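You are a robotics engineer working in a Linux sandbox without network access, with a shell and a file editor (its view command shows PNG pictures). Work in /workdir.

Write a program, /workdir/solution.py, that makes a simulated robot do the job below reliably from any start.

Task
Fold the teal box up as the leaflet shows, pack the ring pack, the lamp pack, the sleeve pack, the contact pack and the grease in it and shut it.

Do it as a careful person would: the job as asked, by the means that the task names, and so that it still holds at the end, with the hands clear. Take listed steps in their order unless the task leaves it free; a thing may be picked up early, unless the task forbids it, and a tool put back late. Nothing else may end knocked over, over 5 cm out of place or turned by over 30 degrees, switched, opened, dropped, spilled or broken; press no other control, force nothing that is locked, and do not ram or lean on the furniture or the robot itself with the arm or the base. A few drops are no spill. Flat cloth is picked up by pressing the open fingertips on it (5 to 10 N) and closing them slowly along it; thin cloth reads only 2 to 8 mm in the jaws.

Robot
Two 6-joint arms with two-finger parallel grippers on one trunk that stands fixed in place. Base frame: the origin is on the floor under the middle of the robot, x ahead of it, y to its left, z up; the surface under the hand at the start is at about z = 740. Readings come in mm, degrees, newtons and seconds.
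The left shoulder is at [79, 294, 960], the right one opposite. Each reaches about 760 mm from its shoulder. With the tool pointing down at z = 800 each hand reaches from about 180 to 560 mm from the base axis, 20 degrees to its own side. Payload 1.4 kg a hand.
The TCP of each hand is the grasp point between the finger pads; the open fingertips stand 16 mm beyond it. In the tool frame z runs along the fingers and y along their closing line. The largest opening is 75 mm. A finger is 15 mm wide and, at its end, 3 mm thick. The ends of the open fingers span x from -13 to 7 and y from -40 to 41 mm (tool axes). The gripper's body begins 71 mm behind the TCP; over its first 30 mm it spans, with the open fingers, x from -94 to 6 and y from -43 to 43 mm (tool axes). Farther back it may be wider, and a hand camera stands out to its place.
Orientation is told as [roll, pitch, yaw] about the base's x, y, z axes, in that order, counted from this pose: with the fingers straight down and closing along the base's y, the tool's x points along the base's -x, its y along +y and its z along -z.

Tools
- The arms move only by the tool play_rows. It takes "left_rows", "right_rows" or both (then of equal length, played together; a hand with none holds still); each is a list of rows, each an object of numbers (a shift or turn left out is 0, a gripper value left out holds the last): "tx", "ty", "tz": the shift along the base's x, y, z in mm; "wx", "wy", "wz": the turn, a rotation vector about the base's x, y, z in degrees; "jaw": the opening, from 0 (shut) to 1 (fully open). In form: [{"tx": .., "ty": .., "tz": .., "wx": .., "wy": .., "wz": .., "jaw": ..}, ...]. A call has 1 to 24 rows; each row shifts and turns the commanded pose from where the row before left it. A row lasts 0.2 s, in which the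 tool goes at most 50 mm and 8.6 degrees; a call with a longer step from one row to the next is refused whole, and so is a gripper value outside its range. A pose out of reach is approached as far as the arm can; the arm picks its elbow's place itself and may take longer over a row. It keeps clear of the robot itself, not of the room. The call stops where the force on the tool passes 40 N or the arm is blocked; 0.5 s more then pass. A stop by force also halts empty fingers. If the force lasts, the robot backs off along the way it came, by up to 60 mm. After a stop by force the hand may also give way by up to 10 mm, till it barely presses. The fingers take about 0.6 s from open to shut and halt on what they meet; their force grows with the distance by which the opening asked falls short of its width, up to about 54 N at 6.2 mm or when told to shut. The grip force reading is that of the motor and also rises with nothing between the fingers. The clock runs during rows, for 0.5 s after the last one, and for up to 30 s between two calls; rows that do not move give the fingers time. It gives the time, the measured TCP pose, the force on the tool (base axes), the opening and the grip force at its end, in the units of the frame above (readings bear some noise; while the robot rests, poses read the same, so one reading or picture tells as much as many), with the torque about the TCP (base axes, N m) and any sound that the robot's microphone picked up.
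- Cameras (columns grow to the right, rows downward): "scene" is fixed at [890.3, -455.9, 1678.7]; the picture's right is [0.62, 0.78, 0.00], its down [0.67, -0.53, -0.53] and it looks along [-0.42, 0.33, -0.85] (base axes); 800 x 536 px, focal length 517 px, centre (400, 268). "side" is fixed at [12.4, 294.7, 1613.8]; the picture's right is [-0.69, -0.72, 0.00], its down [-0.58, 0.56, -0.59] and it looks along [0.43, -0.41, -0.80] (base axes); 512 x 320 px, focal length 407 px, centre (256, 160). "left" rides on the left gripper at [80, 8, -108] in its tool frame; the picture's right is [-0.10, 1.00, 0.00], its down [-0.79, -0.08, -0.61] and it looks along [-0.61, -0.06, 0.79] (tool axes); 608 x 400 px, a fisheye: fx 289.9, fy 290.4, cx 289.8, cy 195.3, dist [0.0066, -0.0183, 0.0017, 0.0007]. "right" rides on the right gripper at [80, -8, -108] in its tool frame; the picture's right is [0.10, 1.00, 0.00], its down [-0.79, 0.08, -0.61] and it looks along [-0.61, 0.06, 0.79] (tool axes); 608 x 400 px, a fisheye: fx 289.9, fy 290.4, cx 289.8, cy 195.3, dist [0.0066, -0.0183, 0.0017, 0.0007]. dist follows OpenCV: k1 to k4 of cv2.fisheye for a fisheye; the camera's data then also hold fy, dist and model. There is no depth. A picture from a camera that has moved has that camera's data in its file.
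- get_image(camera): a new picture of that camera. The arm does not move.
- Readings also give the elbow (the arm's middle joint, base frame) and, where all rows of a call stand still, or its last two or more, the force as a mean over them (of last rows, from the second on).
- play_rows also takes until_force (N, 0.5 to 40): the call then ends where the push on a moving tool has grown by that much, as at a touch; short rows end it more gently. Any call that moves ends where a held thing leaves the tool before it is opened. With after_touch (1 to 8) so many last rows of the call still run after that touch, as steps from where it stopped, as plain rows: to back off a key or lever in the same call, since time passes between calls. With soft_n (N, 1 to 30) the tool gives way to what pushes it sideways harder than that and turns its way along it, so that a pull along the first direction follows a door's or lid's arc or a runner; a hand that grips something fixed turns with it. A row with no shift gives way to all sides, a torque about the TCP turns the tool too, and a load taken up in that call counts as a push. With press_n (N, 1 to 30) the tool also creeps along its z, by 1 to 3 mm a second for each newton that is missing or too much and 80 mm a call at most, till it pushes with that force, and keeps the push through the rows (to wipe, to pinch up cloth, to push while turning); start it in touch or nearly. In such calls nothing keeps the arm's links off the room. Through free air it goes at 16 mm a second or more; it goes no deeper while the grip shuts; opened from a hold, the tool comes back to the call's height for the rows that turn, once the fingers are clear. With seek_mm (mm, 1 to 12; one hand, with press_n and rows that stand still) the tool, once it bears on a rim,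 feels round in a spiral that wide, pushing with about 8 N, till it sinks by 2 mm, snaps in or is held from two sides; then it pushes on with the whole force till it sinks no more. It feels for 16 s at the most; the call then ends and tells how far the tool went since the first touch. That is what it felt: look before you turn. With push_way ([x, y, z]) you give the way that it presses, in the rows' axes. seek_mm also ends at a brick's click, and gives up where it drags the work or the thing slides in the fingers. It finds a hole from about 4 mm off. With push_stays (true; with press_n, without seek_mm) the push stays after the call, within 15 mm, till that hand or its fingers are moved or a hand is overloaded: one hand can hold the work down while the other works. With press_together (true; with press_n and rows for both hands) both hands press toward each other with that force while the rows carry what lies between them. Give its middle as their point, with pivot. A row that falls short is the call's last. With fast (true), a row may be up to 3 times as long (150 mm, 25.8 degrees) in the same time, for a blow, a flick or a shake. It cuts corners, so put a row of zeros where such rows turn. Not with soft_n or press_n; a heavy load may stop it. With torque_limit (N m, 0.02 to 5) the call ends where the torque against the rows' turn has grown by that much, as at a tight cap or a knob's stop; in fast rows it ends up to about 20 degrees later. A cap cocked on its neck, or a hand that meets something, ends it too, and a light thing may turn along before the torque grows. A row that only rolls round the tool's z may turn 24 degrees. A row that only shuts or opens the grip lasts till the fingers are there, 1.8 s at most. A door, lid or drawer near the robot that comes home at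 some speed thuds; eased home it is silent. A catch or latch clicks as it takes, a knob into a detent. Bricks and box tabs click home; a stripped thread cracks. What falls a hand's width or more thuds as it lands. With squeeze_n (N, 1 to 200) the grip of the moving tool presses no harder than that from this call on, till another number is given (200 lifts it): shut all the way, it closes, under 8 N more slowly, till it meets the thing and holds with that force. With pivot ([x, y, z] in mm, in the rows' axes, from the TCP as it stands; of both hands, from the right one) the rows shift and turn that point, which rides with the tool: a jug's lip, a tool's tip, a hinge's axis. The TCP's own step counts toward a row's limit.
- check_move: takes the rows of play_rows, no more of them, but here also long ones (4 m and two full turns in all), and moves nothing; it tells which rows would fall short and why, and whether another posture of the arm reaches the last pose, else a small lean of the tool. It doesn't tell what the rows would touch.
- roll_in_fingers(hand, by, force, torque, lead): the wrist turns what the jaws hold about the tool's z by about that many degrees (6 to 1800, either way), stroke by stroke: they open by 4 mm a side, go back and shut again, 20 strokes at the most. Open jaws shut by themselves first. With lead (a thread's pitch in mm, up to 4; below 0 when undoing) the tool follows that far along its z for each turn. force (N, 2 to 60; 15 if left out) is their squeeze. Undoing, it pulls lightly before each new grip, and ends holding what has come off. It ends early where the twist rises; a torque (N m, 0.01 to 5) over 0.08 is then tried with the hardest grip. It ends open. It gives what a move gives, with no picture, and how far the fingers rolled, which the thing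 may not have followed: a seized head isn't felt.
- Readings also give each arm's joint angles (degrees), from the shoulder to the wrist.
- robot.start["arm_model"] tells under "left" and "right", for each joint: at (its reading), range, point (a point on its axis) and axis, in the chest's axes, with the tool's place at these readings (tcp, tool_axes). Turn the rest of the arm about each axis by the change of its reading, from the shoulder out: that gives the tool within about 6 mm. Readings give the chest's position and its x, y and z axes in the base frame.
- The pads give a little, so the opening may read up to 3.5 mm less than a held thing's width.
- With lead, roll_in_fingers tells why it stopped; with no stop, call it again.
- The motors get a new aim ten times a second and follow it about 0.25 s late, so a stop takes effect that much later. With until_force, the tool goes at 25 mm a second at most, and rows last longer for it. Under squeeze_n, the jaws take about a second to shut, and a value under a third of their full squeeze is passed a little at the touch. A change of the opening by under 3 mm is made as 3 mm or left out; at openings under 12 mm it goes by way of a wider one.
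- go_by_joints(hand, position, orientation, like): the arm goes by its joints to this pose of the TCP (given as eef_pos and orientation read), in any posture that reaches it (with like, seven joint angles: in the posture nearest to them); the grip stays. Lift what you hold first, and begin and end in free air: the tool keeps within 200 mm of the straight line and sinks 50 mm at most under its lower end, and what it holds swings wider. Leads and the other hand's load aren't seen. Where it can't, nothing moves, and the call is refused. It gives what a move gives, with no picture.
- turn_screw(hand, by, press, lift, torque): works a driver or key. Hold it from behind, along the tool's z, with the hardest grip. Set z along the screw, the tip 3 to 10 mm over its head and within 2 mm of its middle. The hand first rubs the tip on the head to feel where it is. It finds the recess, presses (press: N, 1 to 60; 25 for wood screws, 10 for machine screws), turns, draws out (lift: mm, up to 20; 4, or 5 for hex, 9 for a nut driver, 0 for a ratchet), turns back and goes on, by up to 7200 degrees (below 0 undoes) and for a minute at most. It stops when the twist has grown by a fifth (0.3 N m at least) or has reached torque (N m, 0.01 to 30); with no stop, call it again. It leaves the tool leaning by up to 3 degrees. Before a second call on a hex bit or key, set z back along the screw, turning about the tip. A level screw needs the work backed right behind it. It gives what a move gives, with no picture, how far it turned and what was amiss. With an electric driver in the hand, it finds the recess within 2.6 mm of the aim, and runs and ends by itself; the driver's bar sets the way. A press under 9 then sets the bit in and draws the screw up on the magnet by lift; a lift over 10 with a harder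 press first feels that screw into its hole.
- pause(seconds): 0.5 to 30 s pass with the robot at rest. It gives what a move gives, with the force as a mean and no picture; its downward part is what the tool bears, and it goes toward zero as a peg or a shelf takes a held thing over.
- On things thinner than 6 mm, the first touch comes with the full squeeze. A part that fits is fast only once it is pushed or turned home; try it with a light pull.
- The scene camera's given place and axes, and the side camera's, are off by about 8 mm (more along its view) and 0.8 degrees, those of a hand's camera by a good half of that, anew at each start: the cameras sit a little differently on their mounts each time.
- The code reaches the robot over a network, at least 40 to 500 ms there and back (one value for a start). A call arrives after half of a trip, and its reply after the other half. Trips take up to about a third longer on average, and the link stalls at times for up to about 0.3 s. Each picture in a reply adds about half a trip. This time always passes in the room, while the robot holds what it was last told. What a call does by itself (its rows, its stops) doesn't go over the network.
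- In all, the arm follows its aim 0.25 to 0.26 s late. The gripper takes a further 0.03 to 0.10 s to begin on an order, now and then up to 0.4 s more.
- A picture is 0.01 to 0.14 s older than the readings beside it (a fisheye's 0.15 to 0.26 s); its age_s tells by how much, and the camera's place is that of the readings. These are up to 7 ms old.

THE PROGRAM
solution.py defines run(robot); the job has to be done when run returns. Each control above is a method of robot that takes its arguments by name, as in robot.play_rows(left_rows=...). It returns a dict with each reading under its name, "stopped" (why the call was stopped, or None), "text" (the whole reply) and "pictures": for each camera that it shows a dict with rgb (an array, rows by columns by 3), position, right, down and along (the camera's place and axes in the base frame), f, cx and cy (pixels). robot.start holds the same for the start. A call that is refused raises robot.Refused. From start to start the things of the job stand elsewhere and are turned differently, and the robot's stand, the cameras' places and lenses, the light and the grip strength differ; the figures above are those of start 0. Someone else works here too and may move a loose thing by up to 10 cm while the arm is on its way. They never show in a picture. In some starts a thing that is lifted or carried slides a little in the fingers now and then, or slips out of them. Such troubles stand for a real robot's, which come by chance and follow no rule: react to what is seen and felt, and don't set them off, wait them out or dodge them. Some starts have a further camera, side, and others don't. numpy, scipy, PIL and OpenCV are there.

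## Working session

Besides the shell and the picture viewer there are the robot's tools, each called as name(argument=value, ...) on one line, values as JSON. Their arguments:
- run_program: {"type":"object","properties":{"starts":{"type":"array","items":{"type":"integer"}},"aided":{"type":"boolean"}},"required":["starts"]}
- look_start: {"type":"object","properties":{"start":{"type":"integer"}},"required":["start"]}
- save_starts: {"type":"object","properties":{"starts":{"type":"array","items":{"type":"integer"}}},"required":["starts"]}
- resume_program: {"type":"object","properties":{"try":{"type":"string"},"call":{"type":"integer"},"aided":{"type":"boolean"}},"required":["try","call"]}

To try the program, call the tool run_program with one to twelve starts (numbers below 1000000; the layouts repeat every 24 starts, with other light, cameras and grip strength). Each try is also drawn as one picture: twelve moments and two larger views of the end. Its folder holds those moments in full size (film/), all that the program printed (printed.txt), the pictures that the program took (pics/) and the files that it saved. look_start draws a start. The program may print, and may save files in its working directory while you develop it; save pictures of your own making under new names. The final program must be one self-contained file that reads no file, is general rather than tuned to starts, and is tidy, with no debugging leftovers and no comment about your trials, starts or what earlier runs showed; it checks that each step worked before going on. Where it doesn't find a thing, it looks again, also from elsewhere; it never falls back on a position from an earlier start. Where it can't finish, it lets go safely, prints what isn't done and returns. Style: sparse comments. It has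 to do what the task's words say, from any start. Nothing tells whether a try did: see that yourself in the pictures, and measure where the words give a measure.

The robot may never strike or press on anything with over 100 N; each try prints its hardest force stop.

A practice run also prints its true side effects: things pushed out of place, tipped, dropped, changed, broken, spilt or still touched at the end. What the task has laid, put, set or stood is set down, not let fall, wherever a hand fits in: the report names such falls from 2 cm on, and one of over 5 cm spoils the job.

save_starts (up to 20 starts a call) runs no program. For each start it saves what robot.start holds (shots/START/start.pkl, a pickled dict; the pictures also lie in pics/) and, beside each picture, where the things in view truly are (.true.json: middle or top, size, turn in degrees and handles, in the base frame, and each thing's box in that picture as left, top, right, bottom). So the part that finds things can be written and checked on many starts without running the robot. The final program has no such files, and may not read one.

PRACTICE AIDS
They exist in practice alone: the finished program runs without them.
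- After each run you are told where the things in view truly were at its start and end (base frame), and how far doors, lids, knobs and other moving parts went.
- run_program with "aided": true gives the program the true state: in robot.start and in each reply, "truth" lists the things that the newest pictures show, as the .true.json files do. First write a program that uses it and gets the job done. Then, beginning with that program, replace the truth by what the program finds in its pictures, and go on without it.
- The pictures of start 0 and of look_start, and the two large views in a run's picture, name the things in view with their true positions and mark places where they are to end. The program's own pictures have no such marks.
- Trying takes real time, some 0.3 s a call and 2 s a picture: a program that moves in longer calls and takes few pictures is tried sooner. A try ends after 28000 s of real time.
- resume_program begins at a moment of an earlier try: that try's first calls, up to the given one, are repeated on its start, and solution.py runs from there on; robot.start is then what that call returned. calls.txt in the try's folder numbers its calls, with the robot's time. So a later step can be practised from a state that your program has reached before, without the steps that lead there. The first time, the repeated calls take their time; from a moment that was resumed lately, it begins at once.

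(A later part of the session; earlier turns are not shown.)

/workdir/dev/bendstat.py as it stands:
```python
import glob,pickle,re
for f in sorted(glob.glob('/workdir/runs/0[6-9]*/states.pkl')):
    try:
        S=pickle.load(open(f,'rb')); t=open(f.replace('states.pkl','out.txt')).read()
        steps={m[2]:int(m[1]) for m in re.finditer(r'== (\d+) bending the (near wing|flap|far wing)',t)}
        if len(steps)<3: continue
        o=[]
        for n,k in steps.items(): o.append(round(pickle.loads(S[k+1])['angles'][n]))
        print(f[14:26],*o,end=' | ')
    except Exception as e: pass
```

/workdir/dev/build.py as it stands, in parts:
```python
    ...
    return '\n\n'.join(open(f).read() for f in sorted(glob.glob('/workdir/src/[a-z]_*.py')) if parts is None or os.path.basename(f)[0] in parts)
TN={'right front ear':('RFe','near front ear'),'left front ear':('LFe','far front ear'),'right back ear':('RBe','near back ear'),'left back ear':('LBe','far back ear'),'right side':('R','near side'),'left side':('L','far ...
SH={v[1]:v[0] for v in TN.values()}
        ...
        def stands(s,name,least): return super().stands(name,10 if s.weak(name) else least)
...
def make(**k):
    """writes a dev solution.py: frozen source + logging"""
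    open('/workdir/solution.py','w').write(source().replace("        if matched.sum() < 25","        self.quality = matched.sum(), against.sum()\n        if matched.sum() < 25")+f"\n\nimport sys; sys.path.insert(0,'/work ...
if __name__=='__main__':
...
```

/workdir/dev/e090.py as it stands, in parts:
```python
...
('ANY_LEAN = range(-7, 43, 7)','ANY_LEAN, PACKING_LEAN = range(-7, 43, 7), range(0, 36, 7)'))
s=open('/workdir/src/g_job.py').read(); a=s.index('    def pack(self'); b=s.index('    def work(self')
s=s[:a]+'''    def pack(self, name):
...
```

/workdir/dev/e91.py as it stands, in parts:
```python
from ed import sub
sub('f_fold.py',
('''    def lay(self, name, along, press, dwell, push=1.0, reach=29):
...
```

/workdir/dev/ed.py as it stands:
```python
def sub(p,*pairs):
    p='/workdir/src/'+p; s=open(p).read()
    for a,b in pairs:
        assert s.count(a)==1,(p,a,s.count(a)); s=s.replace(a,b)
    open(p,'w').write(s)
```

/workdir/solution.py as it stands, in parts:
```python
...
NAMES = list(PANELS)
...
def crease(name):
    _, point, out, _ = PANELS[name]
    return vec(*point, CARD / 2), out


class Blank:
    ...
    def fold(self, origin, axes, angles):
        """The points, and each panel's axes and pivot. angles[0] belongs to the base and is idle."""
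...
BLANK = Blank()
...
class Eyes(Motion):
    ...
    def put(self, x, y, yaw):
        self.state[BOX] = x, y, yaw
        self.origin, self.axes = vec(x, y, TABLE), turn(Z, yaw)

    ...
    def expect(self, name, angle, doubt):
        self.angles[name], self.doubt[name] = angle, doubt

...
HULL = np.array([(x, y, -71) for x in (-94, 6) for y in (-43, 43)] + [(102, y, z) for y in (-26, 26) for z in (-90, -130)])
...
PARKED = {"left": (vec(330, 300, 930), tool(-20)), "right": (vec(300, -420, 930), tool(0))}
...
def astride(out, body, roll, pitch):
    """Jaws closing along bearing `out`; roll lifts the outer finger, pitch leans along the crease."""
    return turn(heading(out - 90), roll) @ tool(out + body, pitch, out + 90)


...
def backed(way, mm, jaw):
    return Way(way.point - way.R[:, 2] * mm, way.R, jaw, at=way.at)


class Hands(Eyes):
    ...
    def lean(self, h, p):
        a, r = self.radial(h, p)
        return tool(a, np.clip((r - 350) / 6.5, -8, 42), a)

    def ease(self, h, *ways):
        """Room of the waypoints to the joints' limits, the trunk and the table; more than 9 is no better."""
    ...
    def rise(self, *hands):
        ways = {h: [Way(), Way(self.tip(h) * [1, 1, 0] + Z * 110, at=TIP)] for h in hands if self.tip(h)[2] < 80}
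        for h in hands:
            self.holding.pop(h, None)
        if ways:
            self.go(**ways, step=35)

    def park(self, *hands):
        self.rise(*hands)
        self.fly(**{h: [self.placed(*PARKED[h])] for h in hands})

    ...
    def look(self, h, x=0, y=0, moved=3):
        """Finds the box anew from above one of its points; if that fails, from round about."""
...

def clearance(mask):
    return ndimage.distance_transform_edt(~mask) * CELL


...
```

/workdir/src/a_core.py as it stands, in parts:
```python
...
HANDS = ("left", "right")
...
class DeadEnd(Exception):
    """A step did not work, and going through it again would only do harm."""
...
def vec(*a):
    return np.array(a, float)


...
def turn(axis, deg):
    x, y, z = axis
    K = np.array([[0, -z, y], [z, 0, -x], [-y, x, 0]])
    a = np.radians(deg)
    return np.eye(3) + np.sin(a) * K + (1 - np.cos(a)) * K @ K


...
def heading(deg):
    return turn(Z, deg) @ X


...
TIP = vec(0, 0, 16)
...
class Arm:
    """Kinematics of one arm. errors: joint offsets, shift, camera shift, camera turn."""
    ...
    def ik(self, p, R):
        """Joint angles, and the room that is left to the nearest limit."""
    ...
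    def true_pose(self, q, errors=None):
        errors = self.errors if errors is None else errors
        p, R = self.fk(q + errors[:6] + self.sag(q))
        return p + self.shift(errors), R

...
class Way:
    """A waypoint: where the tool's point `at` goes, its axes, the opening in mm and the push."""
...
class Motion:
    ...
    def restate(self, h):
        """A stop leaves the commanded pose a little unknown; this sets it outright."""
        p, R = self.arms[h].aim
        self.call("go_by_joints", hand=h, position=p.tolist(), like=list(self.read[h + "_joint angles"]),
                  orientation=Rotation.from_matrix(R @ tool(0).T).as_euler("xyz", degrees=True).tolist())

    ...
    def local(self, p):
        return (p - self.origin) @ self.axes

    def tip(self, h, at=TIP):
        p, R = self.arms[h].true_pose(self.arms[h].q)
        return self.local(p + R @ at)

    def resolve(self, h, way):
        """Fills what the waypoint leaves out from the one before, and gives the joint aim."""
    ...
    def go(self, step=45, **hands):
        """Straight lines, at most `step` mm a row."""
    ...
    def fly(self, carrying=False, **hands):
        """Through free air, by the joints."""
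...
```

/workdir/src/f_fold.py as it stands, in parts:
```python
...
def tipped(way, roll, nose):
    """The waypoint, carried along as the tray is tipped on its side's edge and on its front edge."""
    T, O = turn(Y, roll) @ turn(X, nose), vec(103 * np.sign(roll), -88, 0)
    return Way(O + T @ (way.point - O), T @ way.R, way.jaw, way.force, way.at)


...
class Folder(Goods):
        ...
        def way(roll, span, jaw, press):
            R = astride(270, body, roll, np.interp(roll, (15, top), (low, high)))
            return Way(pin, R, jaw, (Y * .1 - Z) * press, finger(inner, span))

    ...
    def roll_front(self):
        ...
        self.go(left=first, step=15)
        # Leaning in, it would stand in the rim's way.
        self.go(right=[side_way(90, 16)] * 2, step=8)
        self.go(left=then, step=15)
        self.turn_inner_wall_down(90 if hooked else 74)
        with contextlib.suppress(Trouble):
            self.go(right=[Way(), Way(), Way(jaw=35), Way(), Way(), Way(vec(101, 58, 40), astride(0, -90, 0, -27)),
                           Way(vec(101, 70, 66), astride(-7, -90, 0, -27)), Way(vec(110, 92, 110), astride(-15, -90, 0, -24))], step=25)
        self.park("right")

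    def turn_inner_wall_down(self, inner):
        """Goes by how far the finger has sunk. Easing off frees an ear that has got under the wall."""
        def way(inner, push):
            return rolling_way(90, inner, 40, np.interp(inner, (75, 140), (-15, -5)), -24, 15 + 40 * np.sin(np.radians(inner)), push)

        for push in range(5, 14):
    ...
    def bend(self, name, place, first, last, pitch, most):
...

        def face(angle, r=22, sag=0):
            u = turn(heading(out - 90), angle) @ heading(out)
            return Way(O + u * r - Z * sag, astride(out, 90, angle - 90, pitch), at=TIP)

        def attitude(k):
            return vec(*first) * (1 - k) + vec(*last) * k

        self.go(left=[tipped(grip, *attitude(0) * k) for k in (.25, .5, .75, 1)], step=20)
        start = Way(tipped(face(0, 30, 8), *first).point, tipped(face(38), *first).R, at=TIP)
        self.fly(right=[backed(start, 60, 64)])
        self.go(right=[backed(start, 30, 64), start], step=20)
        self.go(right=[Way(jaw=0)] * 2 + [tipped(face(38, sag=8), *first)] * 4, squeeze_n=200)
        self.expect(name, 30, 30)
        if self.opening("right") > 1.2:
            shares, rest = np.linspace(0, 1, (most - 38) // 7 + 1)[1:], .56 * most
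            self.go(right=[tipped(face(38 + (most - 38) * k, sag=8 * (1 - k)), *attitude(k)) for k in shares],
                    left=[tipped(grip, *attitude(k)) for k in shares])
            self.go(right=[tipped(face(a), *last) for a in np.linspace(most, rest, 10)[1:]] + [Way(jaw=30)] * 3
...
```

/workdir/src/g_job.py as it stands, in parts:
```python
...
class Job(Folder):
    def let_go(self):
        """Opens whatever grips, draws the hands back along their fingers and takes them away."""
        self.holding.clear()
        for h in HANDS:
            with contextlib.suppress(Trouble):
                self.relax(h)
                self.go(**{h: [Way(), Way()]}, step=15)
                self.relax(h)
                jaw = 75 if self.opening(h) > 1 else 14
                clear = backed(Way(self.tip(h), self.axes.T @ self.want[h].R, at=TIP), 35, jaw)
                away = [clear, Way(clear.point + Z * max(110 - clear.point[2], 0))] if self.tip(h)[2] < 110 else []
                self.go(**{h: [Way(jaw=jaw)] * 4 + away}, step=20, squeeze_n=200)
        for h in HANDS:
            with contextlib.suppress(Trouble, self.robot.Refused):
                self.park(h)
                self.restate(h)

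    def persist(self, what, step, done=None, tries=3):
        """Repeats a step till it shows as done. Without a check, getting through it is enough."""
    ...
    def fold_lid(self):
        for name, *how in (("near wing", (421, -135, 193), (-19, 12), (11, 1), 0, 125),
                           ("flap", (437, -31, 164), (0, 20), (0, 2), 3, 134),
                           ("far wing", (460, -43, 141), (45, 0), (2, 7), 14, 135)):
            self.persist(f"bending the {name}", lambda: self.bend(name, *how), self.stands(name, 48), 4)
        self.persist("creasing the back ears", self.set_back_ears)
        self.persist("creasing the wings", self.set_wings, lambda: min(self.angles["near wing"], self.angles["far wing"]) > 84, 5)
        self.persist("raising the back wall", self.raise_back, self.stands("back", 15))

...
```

```bash
cd /workdir && cp keep/src090/f_fold.py /tmp/f090.py && cp keep/src090/f_fold.py src/f_fold.py && cd dev && cat > e92.py <<'EOF'
from ed import sub
sub('f_fold.py',
('''        self.park("right")
        for name, angle in (("back", 35), ("lid", 30), ("flap", 65)):
            self.expect(name, *((90, 15) if self.tucked else (angle, 25)))
        self.look("left", 0, 0, 14)
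''','''        self.park("right")
        if not self.tucked:
            raise DeadEnd("the flap stays outside")
        for name in ("back", "lid", "flap"):
            self.expect(name, 90, 15)
        self.look("left", 0, 0, 14)
'''),
('''        self.go(left=[tipped(grip, *attitude(0) * k) for k in (.25, .5, .75, 1)], step=20)
        start = Way(tipped(face(0, 30, 8), *first).point, tipped(face(38), *first).R, at=TIP)
''','''        begun = self.angles[name] > 28
        if begun:
            self.park("right")
        self.go(left=[tipped(grip, *attitude(0) * k) for k in (.25, .5, .75, 1)], step=20)
        start = Way(tipped(face(38 * begun, 30 - 6 * begun, 8), *first).point, tipped(face(38), *first).R, at=TIP)
'''))
sub('g_job.py',
('''self.stands(name, 48), 4)''','''self.stands(name, 58), 4)'''),
('''                self.park(h)
                self.restate(h)

''','''                self.withdraw(h)

    def withdraw(self, h):
        """A hand that can't go straight up, its wrist being at a limit, turns upright on the way."""
        try:
            self.rise(h)
        except Trouble:
            over = self.tip(h) * [1, 1, 0] + Z * 150
            self.fly(**{h: [Way(over, self.lean(h, over), at=TIP)]})
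        self.park(h)
        self.restate(h)

'''))
EOF
python3 e92.py && cd .. && python3 dev/build.py final && diff keep/src090/f_fold.py src/f_fold.py; diff keep/src090/a_core.py src/a_core.py
cat > dev/chk92.py <<'EOF'
import sys,pickle,glob,numpy as np
np.set_printoptions(precision=0,suppress=True,linewidth=200)
ns={}; exec(open('/workdir/solution.py').read(),ns); globals().update(ns)
S=pickle.load(open('/workdir/runs/091_start484/states.pkl','rb'))
d=pickle.loads(S[12])
j=Job.__new__(Job); j.want={h:Way() for h in HANDS}; j.arms={h:Arm(h) for h in HANDS}
for h,w in d.pop('want').items(): j.want[h].__dict__.update(w)
for h,m in d.pop('arms').items(): j.arms[h].__dict__.update(m)
j.__dict__.update(d)
for name,place,first,last,pitch,most in (("near wing", (421, -135, 193), (-19, 12), (11, 1), 0, 125),("flap", (437, -31, 164), (0, 20), (0, 2), 3, 134),("far wing", (460, -43, 141), (45, 0), (2, 7), 14, 135)):
    j.put(*place); O,out=crease(name)
    def face(angle, r=22, sag=0):
        u = turn(heading(out - 90), angle) @ heading(out)
        return Way(O + u * r - Z * sag, astride(out, 90, angle - 90, pitch), at=TIP)
    for begun in (False,True):
        start = Way(tipped(face(38 * begun, 30 - 6 * begun, 8), *first).point, tipped(face(38), *first).R, at=TIP)
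        print(name,begun,start.point,backed(start,60,64).point,[round(j.ease('right',w),1) for w in (backed(start,70,50),backed(start,60,64),backed(start,30,64),start)])
    # flight from the parked pose: tips against the tipped flap
    a=j.arms['right']; q0=a.ik(*[(p if k else p-PARKED['right'][1]@TIP) for k,p in enumerate(PARKED['right'])])[0]; q1=j.resolve('right',backed(start,60,64))
    for ang in (35,55):
        A=np.zeros(len(NAMES)); A[NAMES.index(name)]=ang
        P=BLANK.fold(np.zeros(3),np.eye(3),A)[0][np.isin(BLANK.panel,[NAMES.index(n) for n in ('lid',name)])]
        P=np.array([tipped(Way(p,np.eye(3)),*first).point for p in P]); best=[]
        for k in np.linspace(0,1,21):
            p,R=a.true_pose(q0+(q1-q0)*k)
            pts=np.array([j.local(p+R@v) for v in [*[vec(0,y,z) for y in (-36,36) for z in (16,-10,-40)],*HULL]])
            best.append(np.linalg.norm(pts[:,None]-P[None],axis=2).min())
        print('   clearance',ang,np.array(best))
EOF
python3 dev/chk92.py
```

```text
383a384,386
>         begun = self.angles[name] > 28
>         if begun:
>             self.park("right")
385c388
<         start = Way(tipped(face(0, 30, 8), *first).point, tipped(face(38), *first).R, at=TIP)
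---
>         start = Way(tipped(face(38 * begun, 30 - 6 * begun, 8), *first).point, tipped(face(38), *first).R, at=TIP)
479,480c482,485
<         for name, angle in (("back", 35), ("lid", 30), ("flap", 65)):
<             self.expect(name, *((90, 15) if self.tucked else (angle, 25)))
---
>         if not self.tucked:
>             raise DeadEnd("the flap stays outside")
>         for name in ("back", "lid", "flap"):
>             self.expect(name, 90, 15)
21a22,25
> class DeadEnd(Exception):
>     """A step did not work, and going through it again would only do harm."""
> 
> 
near wing False [ 94. 234. 133.] [127. 227. 183.] [9, 9, 9, 9]
near wing True [ 79. 231. 143.] [112. 223. 193.] [9, 9, 9, 9]
   clearance 35 [85. 80. 75. 70. 65. 60. 55. 51. 46. 42. 39. 36. 34. 33. 33. 34. 35. 37. 40. 43. 46.]
   clearance 55 [96. 91. 86. 81. 76. 71. 66. 61. 57. 52. 48. 44. 40. 37. 35. 34. 33. 33. 35. 36. 39.]
flap False [  0. 310. 138.] [  3. 342. 189.] [np.float64(7.0), np.float64(8.9), 9, 9]
flap True [  0. 294. 148.] [  3. 326. 199.] [9, 9, 9, 9]
   clearance 35 [71. 67. 63. 59. 55. 51. 48. 44. 41. 39. 36. 35. 34. 33. 33. 34. 36. 37. 40. 42. 46.]
   clearance 55 [84. 80. 76. 71. 67. 63. 59. 55. 51. 48. 45. 42. 39. 37. 35. 34. 34. 34. 34. 36. 38.]
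far wing False [-64. 240. 158.] [-71. 255. 216.] [9, 9, 9, 9]
far wing True [-46. 240. 161.] [-53. 255. 219.] [9, 9, 9, 9]
   clearance 35 [92. 86. 80. 74. 68. 62. 56. 50. 45. 39. 35. 31. 28. 26. 27. 29. 31. 34. 37. 41. 45.]
   clearance 55 [95. 91. 87. 81. 76. 71. 65. 60. 54. 49. 44. 40. 36. 33. 31. 30. 30. 31. 33. 34. 37.]
```

```bash
cd /workdir && sed 's/S\[k+1\]/S[k]/' dev/bendstat.py > /tmp/bs.py && python3 /tmp/bs.py | tr '|' '\n' | awk '{m=$2; if($3>m)m=$3; if($4>m)m=$4; if(m>6) print}'; python3 -m pyflakes solution.py 2>/dev/null | head; python3 -c "
import ast;ast.parse(open('/workdir/solution.py').read())"; awk 'length>140' solution.py | wc -l; grep -n "truth\|open(\|pickle" solution.py; mkdir -p keep/src092 && cp src/*.py keep/src092/ && cp solution.py keep/solution092.py; cat dev/ends.py | head -40
```

```text
0
import glob,sys
from PIL import Image,ImageDraw
ds=sorted(glob.glob(f'/workdir/runs/{sys.argv[1]}_*'))
def sheet(get,size,name):
    S=Image.new('RGB',(size[0]*4,size[1]*((len(ds)+3)//4)))
    for i,d in enumerate(ds):
        im=get(d).convert('RGB').resize(size,Image.LANCZOS); ImageDraw.Draw(im).text((4,4),d[-3:],fill='yellow'); S.paste(im,(i%4*size[0],i//4*size[1]))
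    S.save('/workdir/view/'+name)
def left(d,k): return Image.open(sorted(glob.glob(d+'/pics/*left.png'))[k])
sheet(lambda d:left(d,-1),(400,263),'shut.png')
sheet(lambda d:left(d,-3),(400,263),'packed.png')
def film(d):
    im=Image.open(sorted(glob.glob(d+'/film/*'))[-1]); w,h=im.size; return im.crop((w*.15,h*.25,w*.85,h*.95))
sheet(film,(400,268),'ends.png')
```

run_program(starts=[500,501,502,503,504,505,506,507,508,509,510,511])

```text
start 500: the program ran to its end; ended at 790 s after 436 calls; force stops 0; side effects: none; picture: runs/092_start500/film.png
truly, at the start (base frame, mm): teal box middle [555.0, -210.0, 741.0], turned 158.0 degrees; ring pack middle [700.0, 116.0, 750.0], turned 114.0 degrees; teal box inside top [554.0, -211.0, 743.0], turned 158.0 degrees; lamp pack middle [499.0, 70.0, 751.0], turned -112.0 degrees; sleeve pack middle [434.0, 150.0, 750.0], turned -106.0 degrees; contact pack middle [321.0, 166.0, 749.0], turned -148.0 degrees; grease middle [360.0, -12.0, 750.0], turned 25.0 degrees; green patch plug middle [440.0, 263.0, 745.0], turned -78.0 degrees; green patch lead middle [323.0, 297.0, 743.0]; green patch plug middle [417.0, 374.0, 745.0], turned -78.0 degrees; teal box right side middle [436.0, -161.0, 741.0], turned to 0.0 degrees (shut 90.0, open 0.0); teal box right back ear middle [394.0, -266.0, 741.0], turned to 0.0 degrees (shut 90.0, open 0.0); blue patch plug middle [410.0, 420.0, 746.0], turned -78.0 degrees; teal box right front ear middle [479.0, -57.0, 741.0], turned to -0.0 degrees (shut 90.0, open 0.0); blue patch lead middle [290.0, 453.0, 743.0]; teal box right lid wing middle [361.0, -373.0, 741.0], turned to 0.0 degrees (shut 90.0, open 0.0)
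truly, at the end (base frame, mm): teal box middle [408.0, -35.0, 741.0], turned -152.0 degrees; ring pack middle [475.0, -45.0, 753.0], turned 119.0 degrees; teal box inside top [409.0, -36.0, 743.0], turned -152.0 degrees; sleeve pack middle [446.0, 25.0, 753.0], turned 120.0 degrees; contact pack middle [345.0, -31.0, 752.0], turned 119.0 degrees; grease middle [389.0, -89.0, 754.0], turned 104.0 degrees; green patch lead middle [323.0, 297.0, 743.0]; green patch plug middle [440.0, 263.0, 745.0], turned -78.0 degrees; green patch plug middle [417.0, 374.0, 745.0], turned -78.0 degrees; blue patch plug middle [410.0, 420.0, 746.0], turned -78.0 degrees; blue patch lead middle [290.0, 453.0, 743.0]; teal box wall top middle [368.0, 39.0, 795.0], turned to 78.7 degrees (shut 90.0, open 0.0); teal box left front ear middle [432.0, 73.0, 768.0], turned to 89.6 degrees (shut 90.0, open 0.0); blue patch plug middle [387.0, 531.0, 746.0], turned -78.0 degrees; teal box front wall middle [367.0, 41.0, 768.0], turned to 89.6 degrees (shut 90.0, open 0.0); teal box inner wall middle [370.0, 35.0, 770.0], turned to 100.3 degrees (shut 90.0, open 0.0)
truly, parts that move: teal box right side turns from 90 (shut) to 0 (open) degrees: 0 at the start, -0.1 to 147.3 on the way, 89.6 at the end; teal box right back ear turns from 90 (shut) to 0 (open) degrees: 0 at the start, -25 to 172 on the way, 93.5 at the end; teal box right front ear turns from 90 (shut) to 0 (open) degrees: -0 at the start, -26.1 to 137.3 on the way, 89.6 at the end; teal box right lid wing turns from 90 (shut) to 0 (open) degrees: 0 at the start, 0 to 172 on the way, 97.4 at the end; teal box back wall turns from 90 (shut) to 0 (open) degrees: -0 at the start, -2.8 to 90.3 on the way, 90.3 at the end; teal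 box lid turns from 90 (shut) to 0 (open) degrees: 0 at the start, -3.2 to 92.9 on the way, 92.9 at the end; teal box lid flap turns from 90 (shut) to 0 (open) degrees: 0 at the start, 0 to 133.8 on the way, 87 at the end; teal box left lid wing turns from 90 (shut) to 0 (open) degrees: 0 at the start, 0 to 172 on the way, 98.1 at the end

start 501: the program ran to its end; ended at 877 s after 440 calls; force stops 0; side effects: none; picture: runs/092_start501/film.png
truly, at the start (base frame, mm): teal box middle [517.0, -223.0, 741.0], turned 166.0 degrees; ring pack middle [328.0, -60.0, 750.0], turned -41.0 degrees; teal box inside top [516.0, -225.0, 743.0], turned 166.0 degrees; lamp pack middle [426.0, 131.0, 751.0], turned 132.0 degrees; sleeve pack middle [291.0, 95.0, 750.0], turned -56.0 degrees; contact pack middle [551.0, 87.0, 749.0], turned -39.0 degrees; grease middle [355.0, 29.0, 750.0], turned -178.0 degrees; green patch plug middle [405.0, 227.0, 745.0], turned -78.0 degrees; green patch lead middle [287.0, 261.0, 743.0]; teal box right side middle [393.0, -192.0, 741.0], turned to 0.0 degrees (shut 90.0, open 0.0); teal box right back ear middle [365.0, -301.0, 741.0], turned to 0.0 degrees (shut 90.0, open 0.0); teal box right front ear middle [421.0, -83.0, 741.0], turned to -0.0 degrees (shut 90.0, open 0.0); green patch plug middle [382.0, 339.0, 745.0], turned -78.0 degrees; teal box right lid wing middle [347.0, -412.0, 741.0], turned to 0.0 degrees (shut 90.0, open 0.0); blue patch plug middle [374.0, 384.0, 746.0], turned -78.0 degrees; teal box back wall middle [489.0, -333.0, 741.0], turned to -0.0 degrees (shut 90.0, open 0.0)
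truly, at the end (base frame, mm): teal box middle [402.0, -31.0, 741.0], turned -152.0 degrees; ring pack middle [464.0, -39.0, 753.0], turned -61.0 degrees; teal box inside top [403.0, -32.0, 743.0], turned -152.0 degrees; lamp pack middle [388.0, -4.0, 754.0], turned 119.0 degrees; sleeve pack middle [434.0, 26.0, 753.0], turned -61.0 degrees; contact pack middle [336.0, -26.0, 752.0], turned -61.0 degrees; grease middle [381.0, -84.0, 754.0], turned 108.0 degrees; green patch plug middle [382.0, 339.0, 745.0], turned -78.0 degrees; green patch lead middle [287.0, 261.0, 743.0]; blue patch plug middle [374.0, 384.0, 746.0], turned -78.0 degrees; green patch plug middle [405.0, 227.0, 745.0], turned -78.0 degrees; blue patch lead middle [255.0, 418.0, 743.0]; teal box wall top middle [362.0, 43.0, 795.0], turned to 83.2 degrees (shut 90.0, open 0.0); teal box left front ear middle [426.0, 77.0, 768.0], turned to 89.6 degrees (shut 90.0, open 0.0); teal box front wall middle [361.0, 46.0, 768.0], turned to 89.5 degrees (shut 90.0, open 0.0); teal box inner wall middle [364.0, 40.0, 769.0], turned to 96.0 degrees (shut 90.0, open 0.0)
truly, parts that move: teal box right side turns from 90 (shut) to 0 (open) degrees: 0 at the start, -0.1 to 147.2 on the way, 89.6 at the end; teal box right back ear turns from 90 (shut) to 0 (open) degrees: 0 at the start, -24.6 to 172 on the way, 94.3 at the end; teal box right front ear turns from 90 (shut) to 0 (open) degrees: -0 at the start, -25.2 to 140 on the way, 89.6 at the end; teal box right lid wing turns from 90 (shut) to 0 (open) degrees: 0 at the start, 0 to 172 on the way, 98.4 at the end; teal box back wall turns from 90 (shut) to 0 (open) degrees: -0 at the start, -6.8 to 90.6 on the way, 90 at the end; teal box lid turns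 from 90 (shut) to 0 (open) degrees: 0 at the start, -1 to 92.3 on the way, 92.3 at the end; teal box lid flap turns from 90 (shut) to 0 (open) degrees: 0 at the start, 0 to 133.5 on the way, 87.5 at the end; teal box left back ear turns from 90 (shut) to 0 (open) degrees: 0 at the start, -2.8 to 172 on the way, 94 at the end

start 502: the program ran to its end; ended at 740 s after 385 calls; force stops 0; side effects: none; picture: runs/092_start502/film.png
truly, at the start (base frame, mm): teal box middle [514.0, -161.0, 741.0], turned 175.0 degrees; ring pack middle [541.0, 224.0, 750.0], turned 53.0 degrees; teal box inside top [514.0, -162.0, 743.0], turned 175.0 degrees; lamp pack middle [420.0, 229.0, 751.0], turned 116.0 degrees; sleeve pack middle [346.0, 43.0, 750.0], turned 21.0 degrees; contact pack middle [543.0, 108.0, 749.0], turned -44.0 degrees; grease middle [313.0, 160.0, 750.0], turned 113.0 degrees; green patch plug middle [405.0, 369.0, 745.0], turned -78.0 degrees; teal box right front ear middle [396.0, -38.0, 741.0], turned to -0.0 degrees (shut 90.0, open 0.0); teal box right side middle [386.0, -150.0, 741.0], turned to 0.0 degrees (shut 90.0, open 0.0); green patch lead middle [287.0, 403.0, 743.0]; teal box inner wall middle [528.0, 11.0, 741.0], turned to -0.0 degrees (shut 90.0, open 0.0); teal box right back ear middle [377.0, -262.0, 741.0], turned to 0.0 degrees (shut 90.0, open 0.0); teal box wall top middle [526.0, -18.0, 741.0], turned to -0.0 degrees (shut 90.0, open 0.0); teal box front wall middle [523.0, -48.0, 741.0], turned to -0.0 degrees (shut 90.0, open 0.0); green patch plug middle [382.0, 480.0, 745.0], turned -78.0 degrees
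truly, at the end (base frame, mm): teal box middle [412.0, -30.0, 741.0], turned -151.0 degrees; ring pack middle [474.0, -36.0, 753.0], turned -60.0 degrees; lamp pack middle [394.0, -6.0, 754.0], turned 120.0 degrees; sleeve pack middle [443.0, 28.0, 753.0], turned -59.0 degrees; contact pack middle [347.0, -31.0, 752.0], turned -61.0 degrees; grease middle [392.0, -85.0, 754.0], turned 173.0 degrees; green patch plug middle [405.0, 369.0, 745.0], turned -78.0 degrees; green patch lead middle [287.0, 403.0, 743.0]; green patch plug middle [382.0, 480.0, 745.0], turned -78.0 degrees; teal box wall top middle [370.0, 43.0, 795.0], turned to 80.6 degrees (shut 90.0, open 0.0); teal box left front ear middle [433.0, 78.0, 768.0], turned to 89.6 degrees (shut 90.0, open 0.0); teal box front wall middle [369.0, 46.0, 768.0], turned to 89.5 degrees (shut 90.0, open 0.0); teal box inner wall middle [372.0, 40.0, 770.0], turned to 98.5 degrees (shut 90.0, open 0.0); teal box lid flap middle [374.0, 36.0, 771.0], turned to 87.4 degrees (shut 90.0, open 0.0); teal box right back ear middle [389.0, -137.0, 768.0], turned to 92.4 degrees (shut 90.0, open 0.0); blue patch lead middle [255.0, 559.0, 743.0]
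truly, parts that move: teal box right front ear turns from 90 (shut) to 0 (open) degrees: -0 at the start, -27.8 to 138.2 on the way, 89.6 at the end; teal box right side turns from 90 (shut) to 0 (open) degrees: 0 at the start, -0.1 to 147.9 on the way, 89.8 at the end; teal box inner wall turns from 90 (shut) to 0 (open) degrees: -0 at the start, -0.1 to 107.5 on the way, 98.5 at the end; teal box right back ear turns from 90 (shut) to 0 (open) degrees: 0 at the start, -26.8 to 172 on the way, 92.4 at the end; teal box wall top turns from 90 (shut) to 0 (open) degrees: -0 at the start, -0.2 to 97.6 on the way, 80.6 at the end; teal box front wall turns from 90 (shut) to 0 (open) degrees: -0 at the start, -1.3 to 90.5 on the way, 89.5 at the end; teal box right lid wing turns from 90 (shut) to 0 (open) degrees: 0 at the start, 0 to 172 on the way, 99.1 at the end; teal box back wall turns from 90 (shut) to 0 (open) degrees: -0 at the start, -3 to 90.5 on the way, 90.4 at the end

start 503: the program ran to its end; ended at 867 s after 386 calls; force stops 0; side effects: none; picture: runs/092_start503/film.png
truly, at the start (base frame, mm): teal box middle [524.0, -259.0, 741.0], turned -159.0 degrees; ring pack middle [572.0, 129.0, 750.0], turned -44.0 degrees; teal box inside top [524.0, -260.0, 743.0], turned -159.0 degrees; lamp pack middle [429.0, 34.0, 751.0], turned -78.0 degrees; sleeve pack middle [474.0, 209.0, 750.0], turned -60.0 degrees; contact pack middle [358.0, 97.0, 749.0], turned -143.0 degrees; grease middle [261.0, 178.0, 750.0], turned -34.0 degrees; teal box right front ear middle [364.0, -200.0, 741.0], turned to -0.0 degrees (shut 90.0, open 0.0); blue patch lead middle [255.0, 489.0, 743.0]; teal box right side middle [404.0,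 -305.0, 741.0], turned to 0.0 degrees (shut 90.0, open 0.0); teal box wall top middle [472.0, -125.0, 741.0], turned to -0.0 degrees (shut 90.0, open 0.0); teal box front wall middle [483.0, -153.0, 741.0], turned to -0.0 degrees (shut 90.0, open 0.0); blue patch plug middle [374.0, 455.0, 746.0], turned -78.0 degrees; teal box inner wall middle [462.0, -98.0, 741.0], turned to -0.0 degrees (shut 90.0, open 0.0); green patch plug middle [382.0, 410.0, 745.0], turned -78.0 degrees; green patch lead middle [287.0, 332.0, 743.0]
truly, at the end (base frame, mm): teal box middle [406.0, -31.0, 741.0], turned -151.0 degrees; teal box inside top [406.0, -33.0, 743.0], turned -151.0 degrees; lamp pack middle [389.0, -1.0, 754.0], turned -61.0 degrees; green patch lead middle [287.0, 332.0, 743.0]; green patch plug middle [405.0, 298.0, 745.0], turned -78.0 degrees; green patch plug middle [382.0, 410.0, 745.0], turned -78.0 degrees; blue patch plug middle [374.0, 455.0, 746.0], turned -78.0 degrees; blue patch lead middle [255.0, 489.0, 743.0]; teal box wall top middle [365.0, 42.0, 795.0], turned to 86.0 degrees (shut 90.0, open 0.0); teal box left front ear middle [429.0, 77.0, 768.0], turned to 89.6 degrees (shut 90.0, open 0.0); teal box front wall middle [364.0, 45.0, 768.0], turned to 89.5 degrees (shut 90.0, open 0.0); teal box inner wall middle [367.0, 39.0, 769.0], turned to 93.2 degrees (shut 90.0, open 0.0); teal box lid flap middle [369.0, 35.0, 770.0], turned to 87.2 degrees (shut 90.0, open 0.0); teal box right back ear middle [382.0, -138.0, 768.0], turned to 92.9 degrees (shut 90.0, open 0.0); teal box right front ear middle [302.0, 7.0, 768.0], turned to 89.6 degrees (shut 90.0, open 0.0); teal box left side middle [495.0, 18.0, 768.0], turned to 89.6 degrees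 (shut 90.0, open 0.0)
truly, parts that move: teal box right front ear turns from 90 (shut) to 0 (open) degrees: -0 at the start, -23.4 to 136.9 on the way, 89.6 at the end; teal box right side turns from 90 (shut) to 0 (open) degrees: 0 at the start, 0 to 146.4 on the way, 89.6 at the end; teal box wall top turns from 90 (shut) to 0 (open) degrees: -0 at the start, -0.5 to 97.5 on the way, 86 at the end; teal box front wall turns from 90 (shut) to 0 (open) degrees: -0 at the start, -0.2 to 90.5 on the way, 89.5 at the end; teal box inner wall turns from 90 (shut) to 0 (open) degrees: -0 at the start, -0.3 to 109.3 on the way, 93.2 at the end; teal box right back ear turns from 90 (shut) to 0 (open) degrees: 0 at the start, -22.2 to 172 on the way, 92.9 at the end; teal box right lid wing turns from 90 (shut) to 0 (open) degrees: 0 at the start, 0 to 172 on the way, 97.6 at the end; teal box back wall turns from 90 (shut) to 0 (open) degrees: -0 at the start, -3.3 to 90 on the way, 90 at the end

start 504: the program ran to its end; ended at 852 s after 386 calls; force stops 0; side effects: none; picture: runs/092_start504/film.png
truly, at the start (base frame, mm): teal box middle [464.0, -137.0, 741.0], turned -149.0 degrees; ring pack middle [296.0, 226.0, 750.0], turned 136.0 degrees; teal box inside top [465.0, -139.0, 743.0], turned -149.0 degrees; lamp pack middle [571.0, 108.0, 751.0], turned -140.0 degrees; sleeve pack middle [414.0, 221.0, 750.0], turned -38.0 degrees; contact pack middle [291.0, 35.0, 749.0], turned 37.0 degrees; grease middle [317.0, 124.0, 750.0], turned 35.0 degrees; teal box right front ear middle [297.0, -107.0, 741.0], turned to -0.0 degrees (shut 90.0, open 0.0); teal box front wall middle [406.0, -40.0, 741.0], turned to -0.0 degrees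 (shut 90.0, open 0.0); teal box wall top middle [391.0, -15.0, 741.0], turned to -0.0 degrees (shut 90.0, open 0.0); teal box inner wall middle [376.0, 10.0, 741.0], turned to -0.0 degrees (shut 90.0, open 0.0); teal box right side middle [355.0, -204.0, 741.0], turned to 0.0 degrees (shut 90.0, open 0.0); teal box left front ear middle [516.0, 25.0, 741.0], turned to -0.0 degrees (shut 90.0, open 0.0); teal box right back ear middle [413.0, -300.0, 741.0], turned to 0.0 degrees (shut 90.0, open 0.0); teal box back wall middle [523.0, -234.0, 741.0], turned to -0.0 degrees (shut 90.0, open 0.0); teal box left side middle [574.0, -71.0, 741.0], turned to 0.0 degrees (shut 90.0, open 0.0)
truly, at the end (base frame, mm): teal box middle [405.0, -25.0, 741.0], turned -151.0 degrees; ring pack middle [469.0, -32.0, 753.0], turned 119.0 degrees; lamp pack middle [393.0, -3.0, 754.0], turned 119.0 degrees; sleeve pack middle [441.0, 31.0, 753.0], turned -61.0 degrees; contact pack middle [343.0, -24.0, 752.0], turned -61.0 degrees; grease middle [387.0, -83.0, 754.0], turned -162.0 degrees; green patch plug middle [369.0, 333.0, 745.0], turned -78.0 degrees; green patch lead middle [252.0, 367.0, 743.0]; teal box wall top middle [364.0, 48.0, 795.0], turned to 79.2 degrees (shut 90.0, open 0.0); teal box left front ear middle [428.0, 83.0, 768.0], turned to 89.6 degrees (shut 90.0, open 0.0); teal box front wall middle [363.0, 51.0, 768.0], turned to 89.6 degrees (shut 90.0, open 0.0); teal box inner wall middle [366.0, 45.0, 770.0], turned to 99.9 degrees (shut 90.0, open 0.0); teal box lid flap middle [368.0, 41.0, 772.0], turned to 87.6 degrees (shut 90.0, open 0.0); blue patch lead middle [220.0, 524.0, 743.0]; teal box right front ear middle [301.0, 13.0, 768.0], turned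 to 89.6 degrees (shut 90.0, open 0.0); teal box right back ear middle [381.0, -132.0, 768.0], turned to 92.6 degrees (shut 90.0, open 0.0)
truly, parts that move: teal box right front ear turns from 90 (shut) to 0 (open) degrees: -0 at the start, -21.9 to 137.1 on the way, 89.6 at the end; teal box front wall turns from 90 (shut) to 0 (open) degrees: -0 at the start, -1.8 to 90.5 on the way, 89.6 at the end; teal box wall top turns from 90 (shut) to 0 (open) degrees: -0 at the start, -0.2 to 97.4 on the way, 79.2 at the end; teal box inner wall turns from 90 (shut) to 0 (open) degrees: -0 at the start, -0 to 109.9 on the way, 99.9 at the end; teal box right side turns from 90 (shut) to 0 (open) degrees: 0 at the start, 0 to 146 on the way, 89.8 at the end; teal box left front ear turns from 90 (shut) to 0 (open) degrees: -0 at the start, -3.6 to 119.7 on the way, 89.6 at the end; teal box right back ear turns from 90 (shut) to 0 (open) degrees: 0 at the start, -21.4 to 172 on the way, 92.6 at the end; teal box back wall turns from 90 (shut) to 0 (open) degrees: -0 at the start, -2.5 to 90.7 on the way, 90.5 at the end

start 505: the program ran to its end; ended at 779 s after 428 calls; force stops 0; side effects: none; picture: runs/092_start505/film.png
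truly, at the start (base frame, mm): teal box middle [492.0, -326.0, 741.0], turned -158.0 degrees; ring pack middle [490.0, 82.0, 750.0], turned -93.0 degrees; teal box inside top [493.0, -327.0, 743.0], turned -158.0 degrees; lamp pack middle [319.0, -60.0, 751.0], turned 20.0 degrees; sleeve pack middle [294.0, -198.0, 750.0], turned 125.0 degrees; contact pack middle [575.0, -65.0, 749.0], turned 103.0 degrees; grease middle [383.0, 18.0, 750.0], turned 76.0 degrees; blue patch plug middle [351.0, 425.0, 746.0], turned -78.0 degrees; teal box right front ear middle [331.0, -271.0, 741.0], turned to -0.0 degrees (shut 90.0, open 0.0); blue patch lead middle [255.0, 347.0, 743.0]; purple patch plug middle [340.0, 470.0, 746.0], turned -78.0 degrees; blue patch plug middle [374.0, 314.0, 746.0], turned -78.0 degrees; teal box right side middle [374.0, -375.0, 741.0], turned to 0.0 degrees (shut 90.0, open 0.0); green patch plug middle [382.0, 268.0, 745.0], turned -78.0 degrees; teal box front wall middle [449.0, -221.0, 741.0], turned to -0.0 degrees (shut 90.0, open 0.0); teal box wall top middle [438.0, -193.0, 741.0], turned to -0.0 degrees (shut 90.0, open 0.0)
truly, at the end (base frame, mm): teal box middle [408.0, -29.0, 741.0], turned -151.0 degrees; ring pack middle [465.0, -35.0, 753.0], turned 123.0 degrees; teal box inside top [409.0, -31.0, 743.0], turned -151.0 degrees; lamp pack middle [392.0, -4.0, 754.0], turned -63.0 degrees; sleeve pack middle [440.0, 28.0, 753.0], turned 119.0 degrees; contact pack middle [345.0, -31.0, 752.0], turned 118.0 degrees; grease middle [387.0, -87.0, 754.0], turned 130.0 degrees; blue patch plug middle [374.0, 314.0, 746.0], turned -78.0 degrees; green patch plug middle [382.0, 268.0, 745.0], turned -78.0 degrees; blue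 patch lead middle [255.0, 347.0, 743.0]; green patch lead middle [287.0, 191.0, 743.0]; green patch plug middle [405.0, 157.0, 745.0], turned -78.0 degrees; teal box wall top middle [368.0, 44.0, 795.0], turned to 83.3 degrees (shut 90.0, open 0.0); teal box left front ear middle [431.0, 78.0, 768.0], turned to 89.6 degrees (shut 90.0, open 0.0); teal box front wall middle [366.0, 47.0, 768.0], turned to 89.5 degrees (shut 90.0, open 0.0); teal box inner wall middle [370.0, 40.0, 769.0], turned to 95.9 degrees (shut 90.0, open 0.0)
truly, parts that move: teal box right front ear turns from 90 (shut) to 0 (open) degrees: -0 at the start, -28.9 to 138.9 on the way, 89.6 at the end; teal box right side turns from 90 (shut) to 0 (open) degrees: 0 at the start, -0.1 to 148.7 on the way, 89.6 at the end; teal box front wall turns from 90 (shut) to 0 (open) degrees: -0 at the start, -0.3 to 90.5 on the way, 89.5 at the end; teal box wall top turns from 90 (shut) to 0 (open) degrees: -0 at the start, -0.2 to 97.6 on the way, 83.3 at the end; teal box right back ear turns from 90 (shut) to 0 (open) degrees: 0 at the start, -28.6 to 172 on the way, 93.8 at the end; teal box back wall turns from 90 (shut) to 0 (open) degrees: -0 at the start, -2.7 to 90.6 on the way, 90.5 at the end; teal box right lid wing turns from 90 (shut) to 0 (open) degrees: 0 at the start, 0 to 172 on the way, 97.1 at the end; teal box lid turns from 90 (shut) to 0 (open) degrees: 0 at the start, -0.6 to 92.5 on the way, 92.5 at the end

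start 506: the program ran to its end; ended at 745 s after 396 calls; force stops 0; side effects: none; picture: runs/092_start506/film.png
truly, at the start (base frame, mm): teal box middle [539.0, -172.0, 741.0], turned 171.0 degrees; ring pack middle [562.0, 236.0, 750.0], turned 49.0 degrees; teal box inside top [539.0, -174.0, 743.0], turned 171.0 degrees; lamp pack middle [428.0, 112.0, 751.0], turned -44.0 degrees; sleeve pack middle [427.0, 240.0, 750.0], turned -106.0 degrees; contact pack middle [286.0, 232.0, 749.0], turned 74.0 degrees; grease middle [324.0, 144.0, 750.0], turned -110.0 degrees; teal box right side middle [413.0, -151.0, 741.0], turned to 0.0 degrees (shut 90.0, open 0.0); teal box right front ear middle [431.0, -40.0, 741.0], turned to -0.0 degrees (shut 90.0, open 0.0); blue patch lead middle [255.0, 559.0, 743.0]; green patch lead middle [287.0, 403.0, 743.0]; blue patch plug middle [374.0, 526.0, 746.0], turned -78.0 degrees; green patch plug middle [382.0, 480.0, 745.0], turned -78.0 degrees; teal box right back ear middle [395.0, -263.0, 741.0], turned to 0.0 degrees (shut 90.0, open 0.0); blue patch plug middle [351.0, 637.0, 746.0], turned -78.0 degrees; green patch plug middle [405.0, 369.0, 745.0], turned -78.0 degrees
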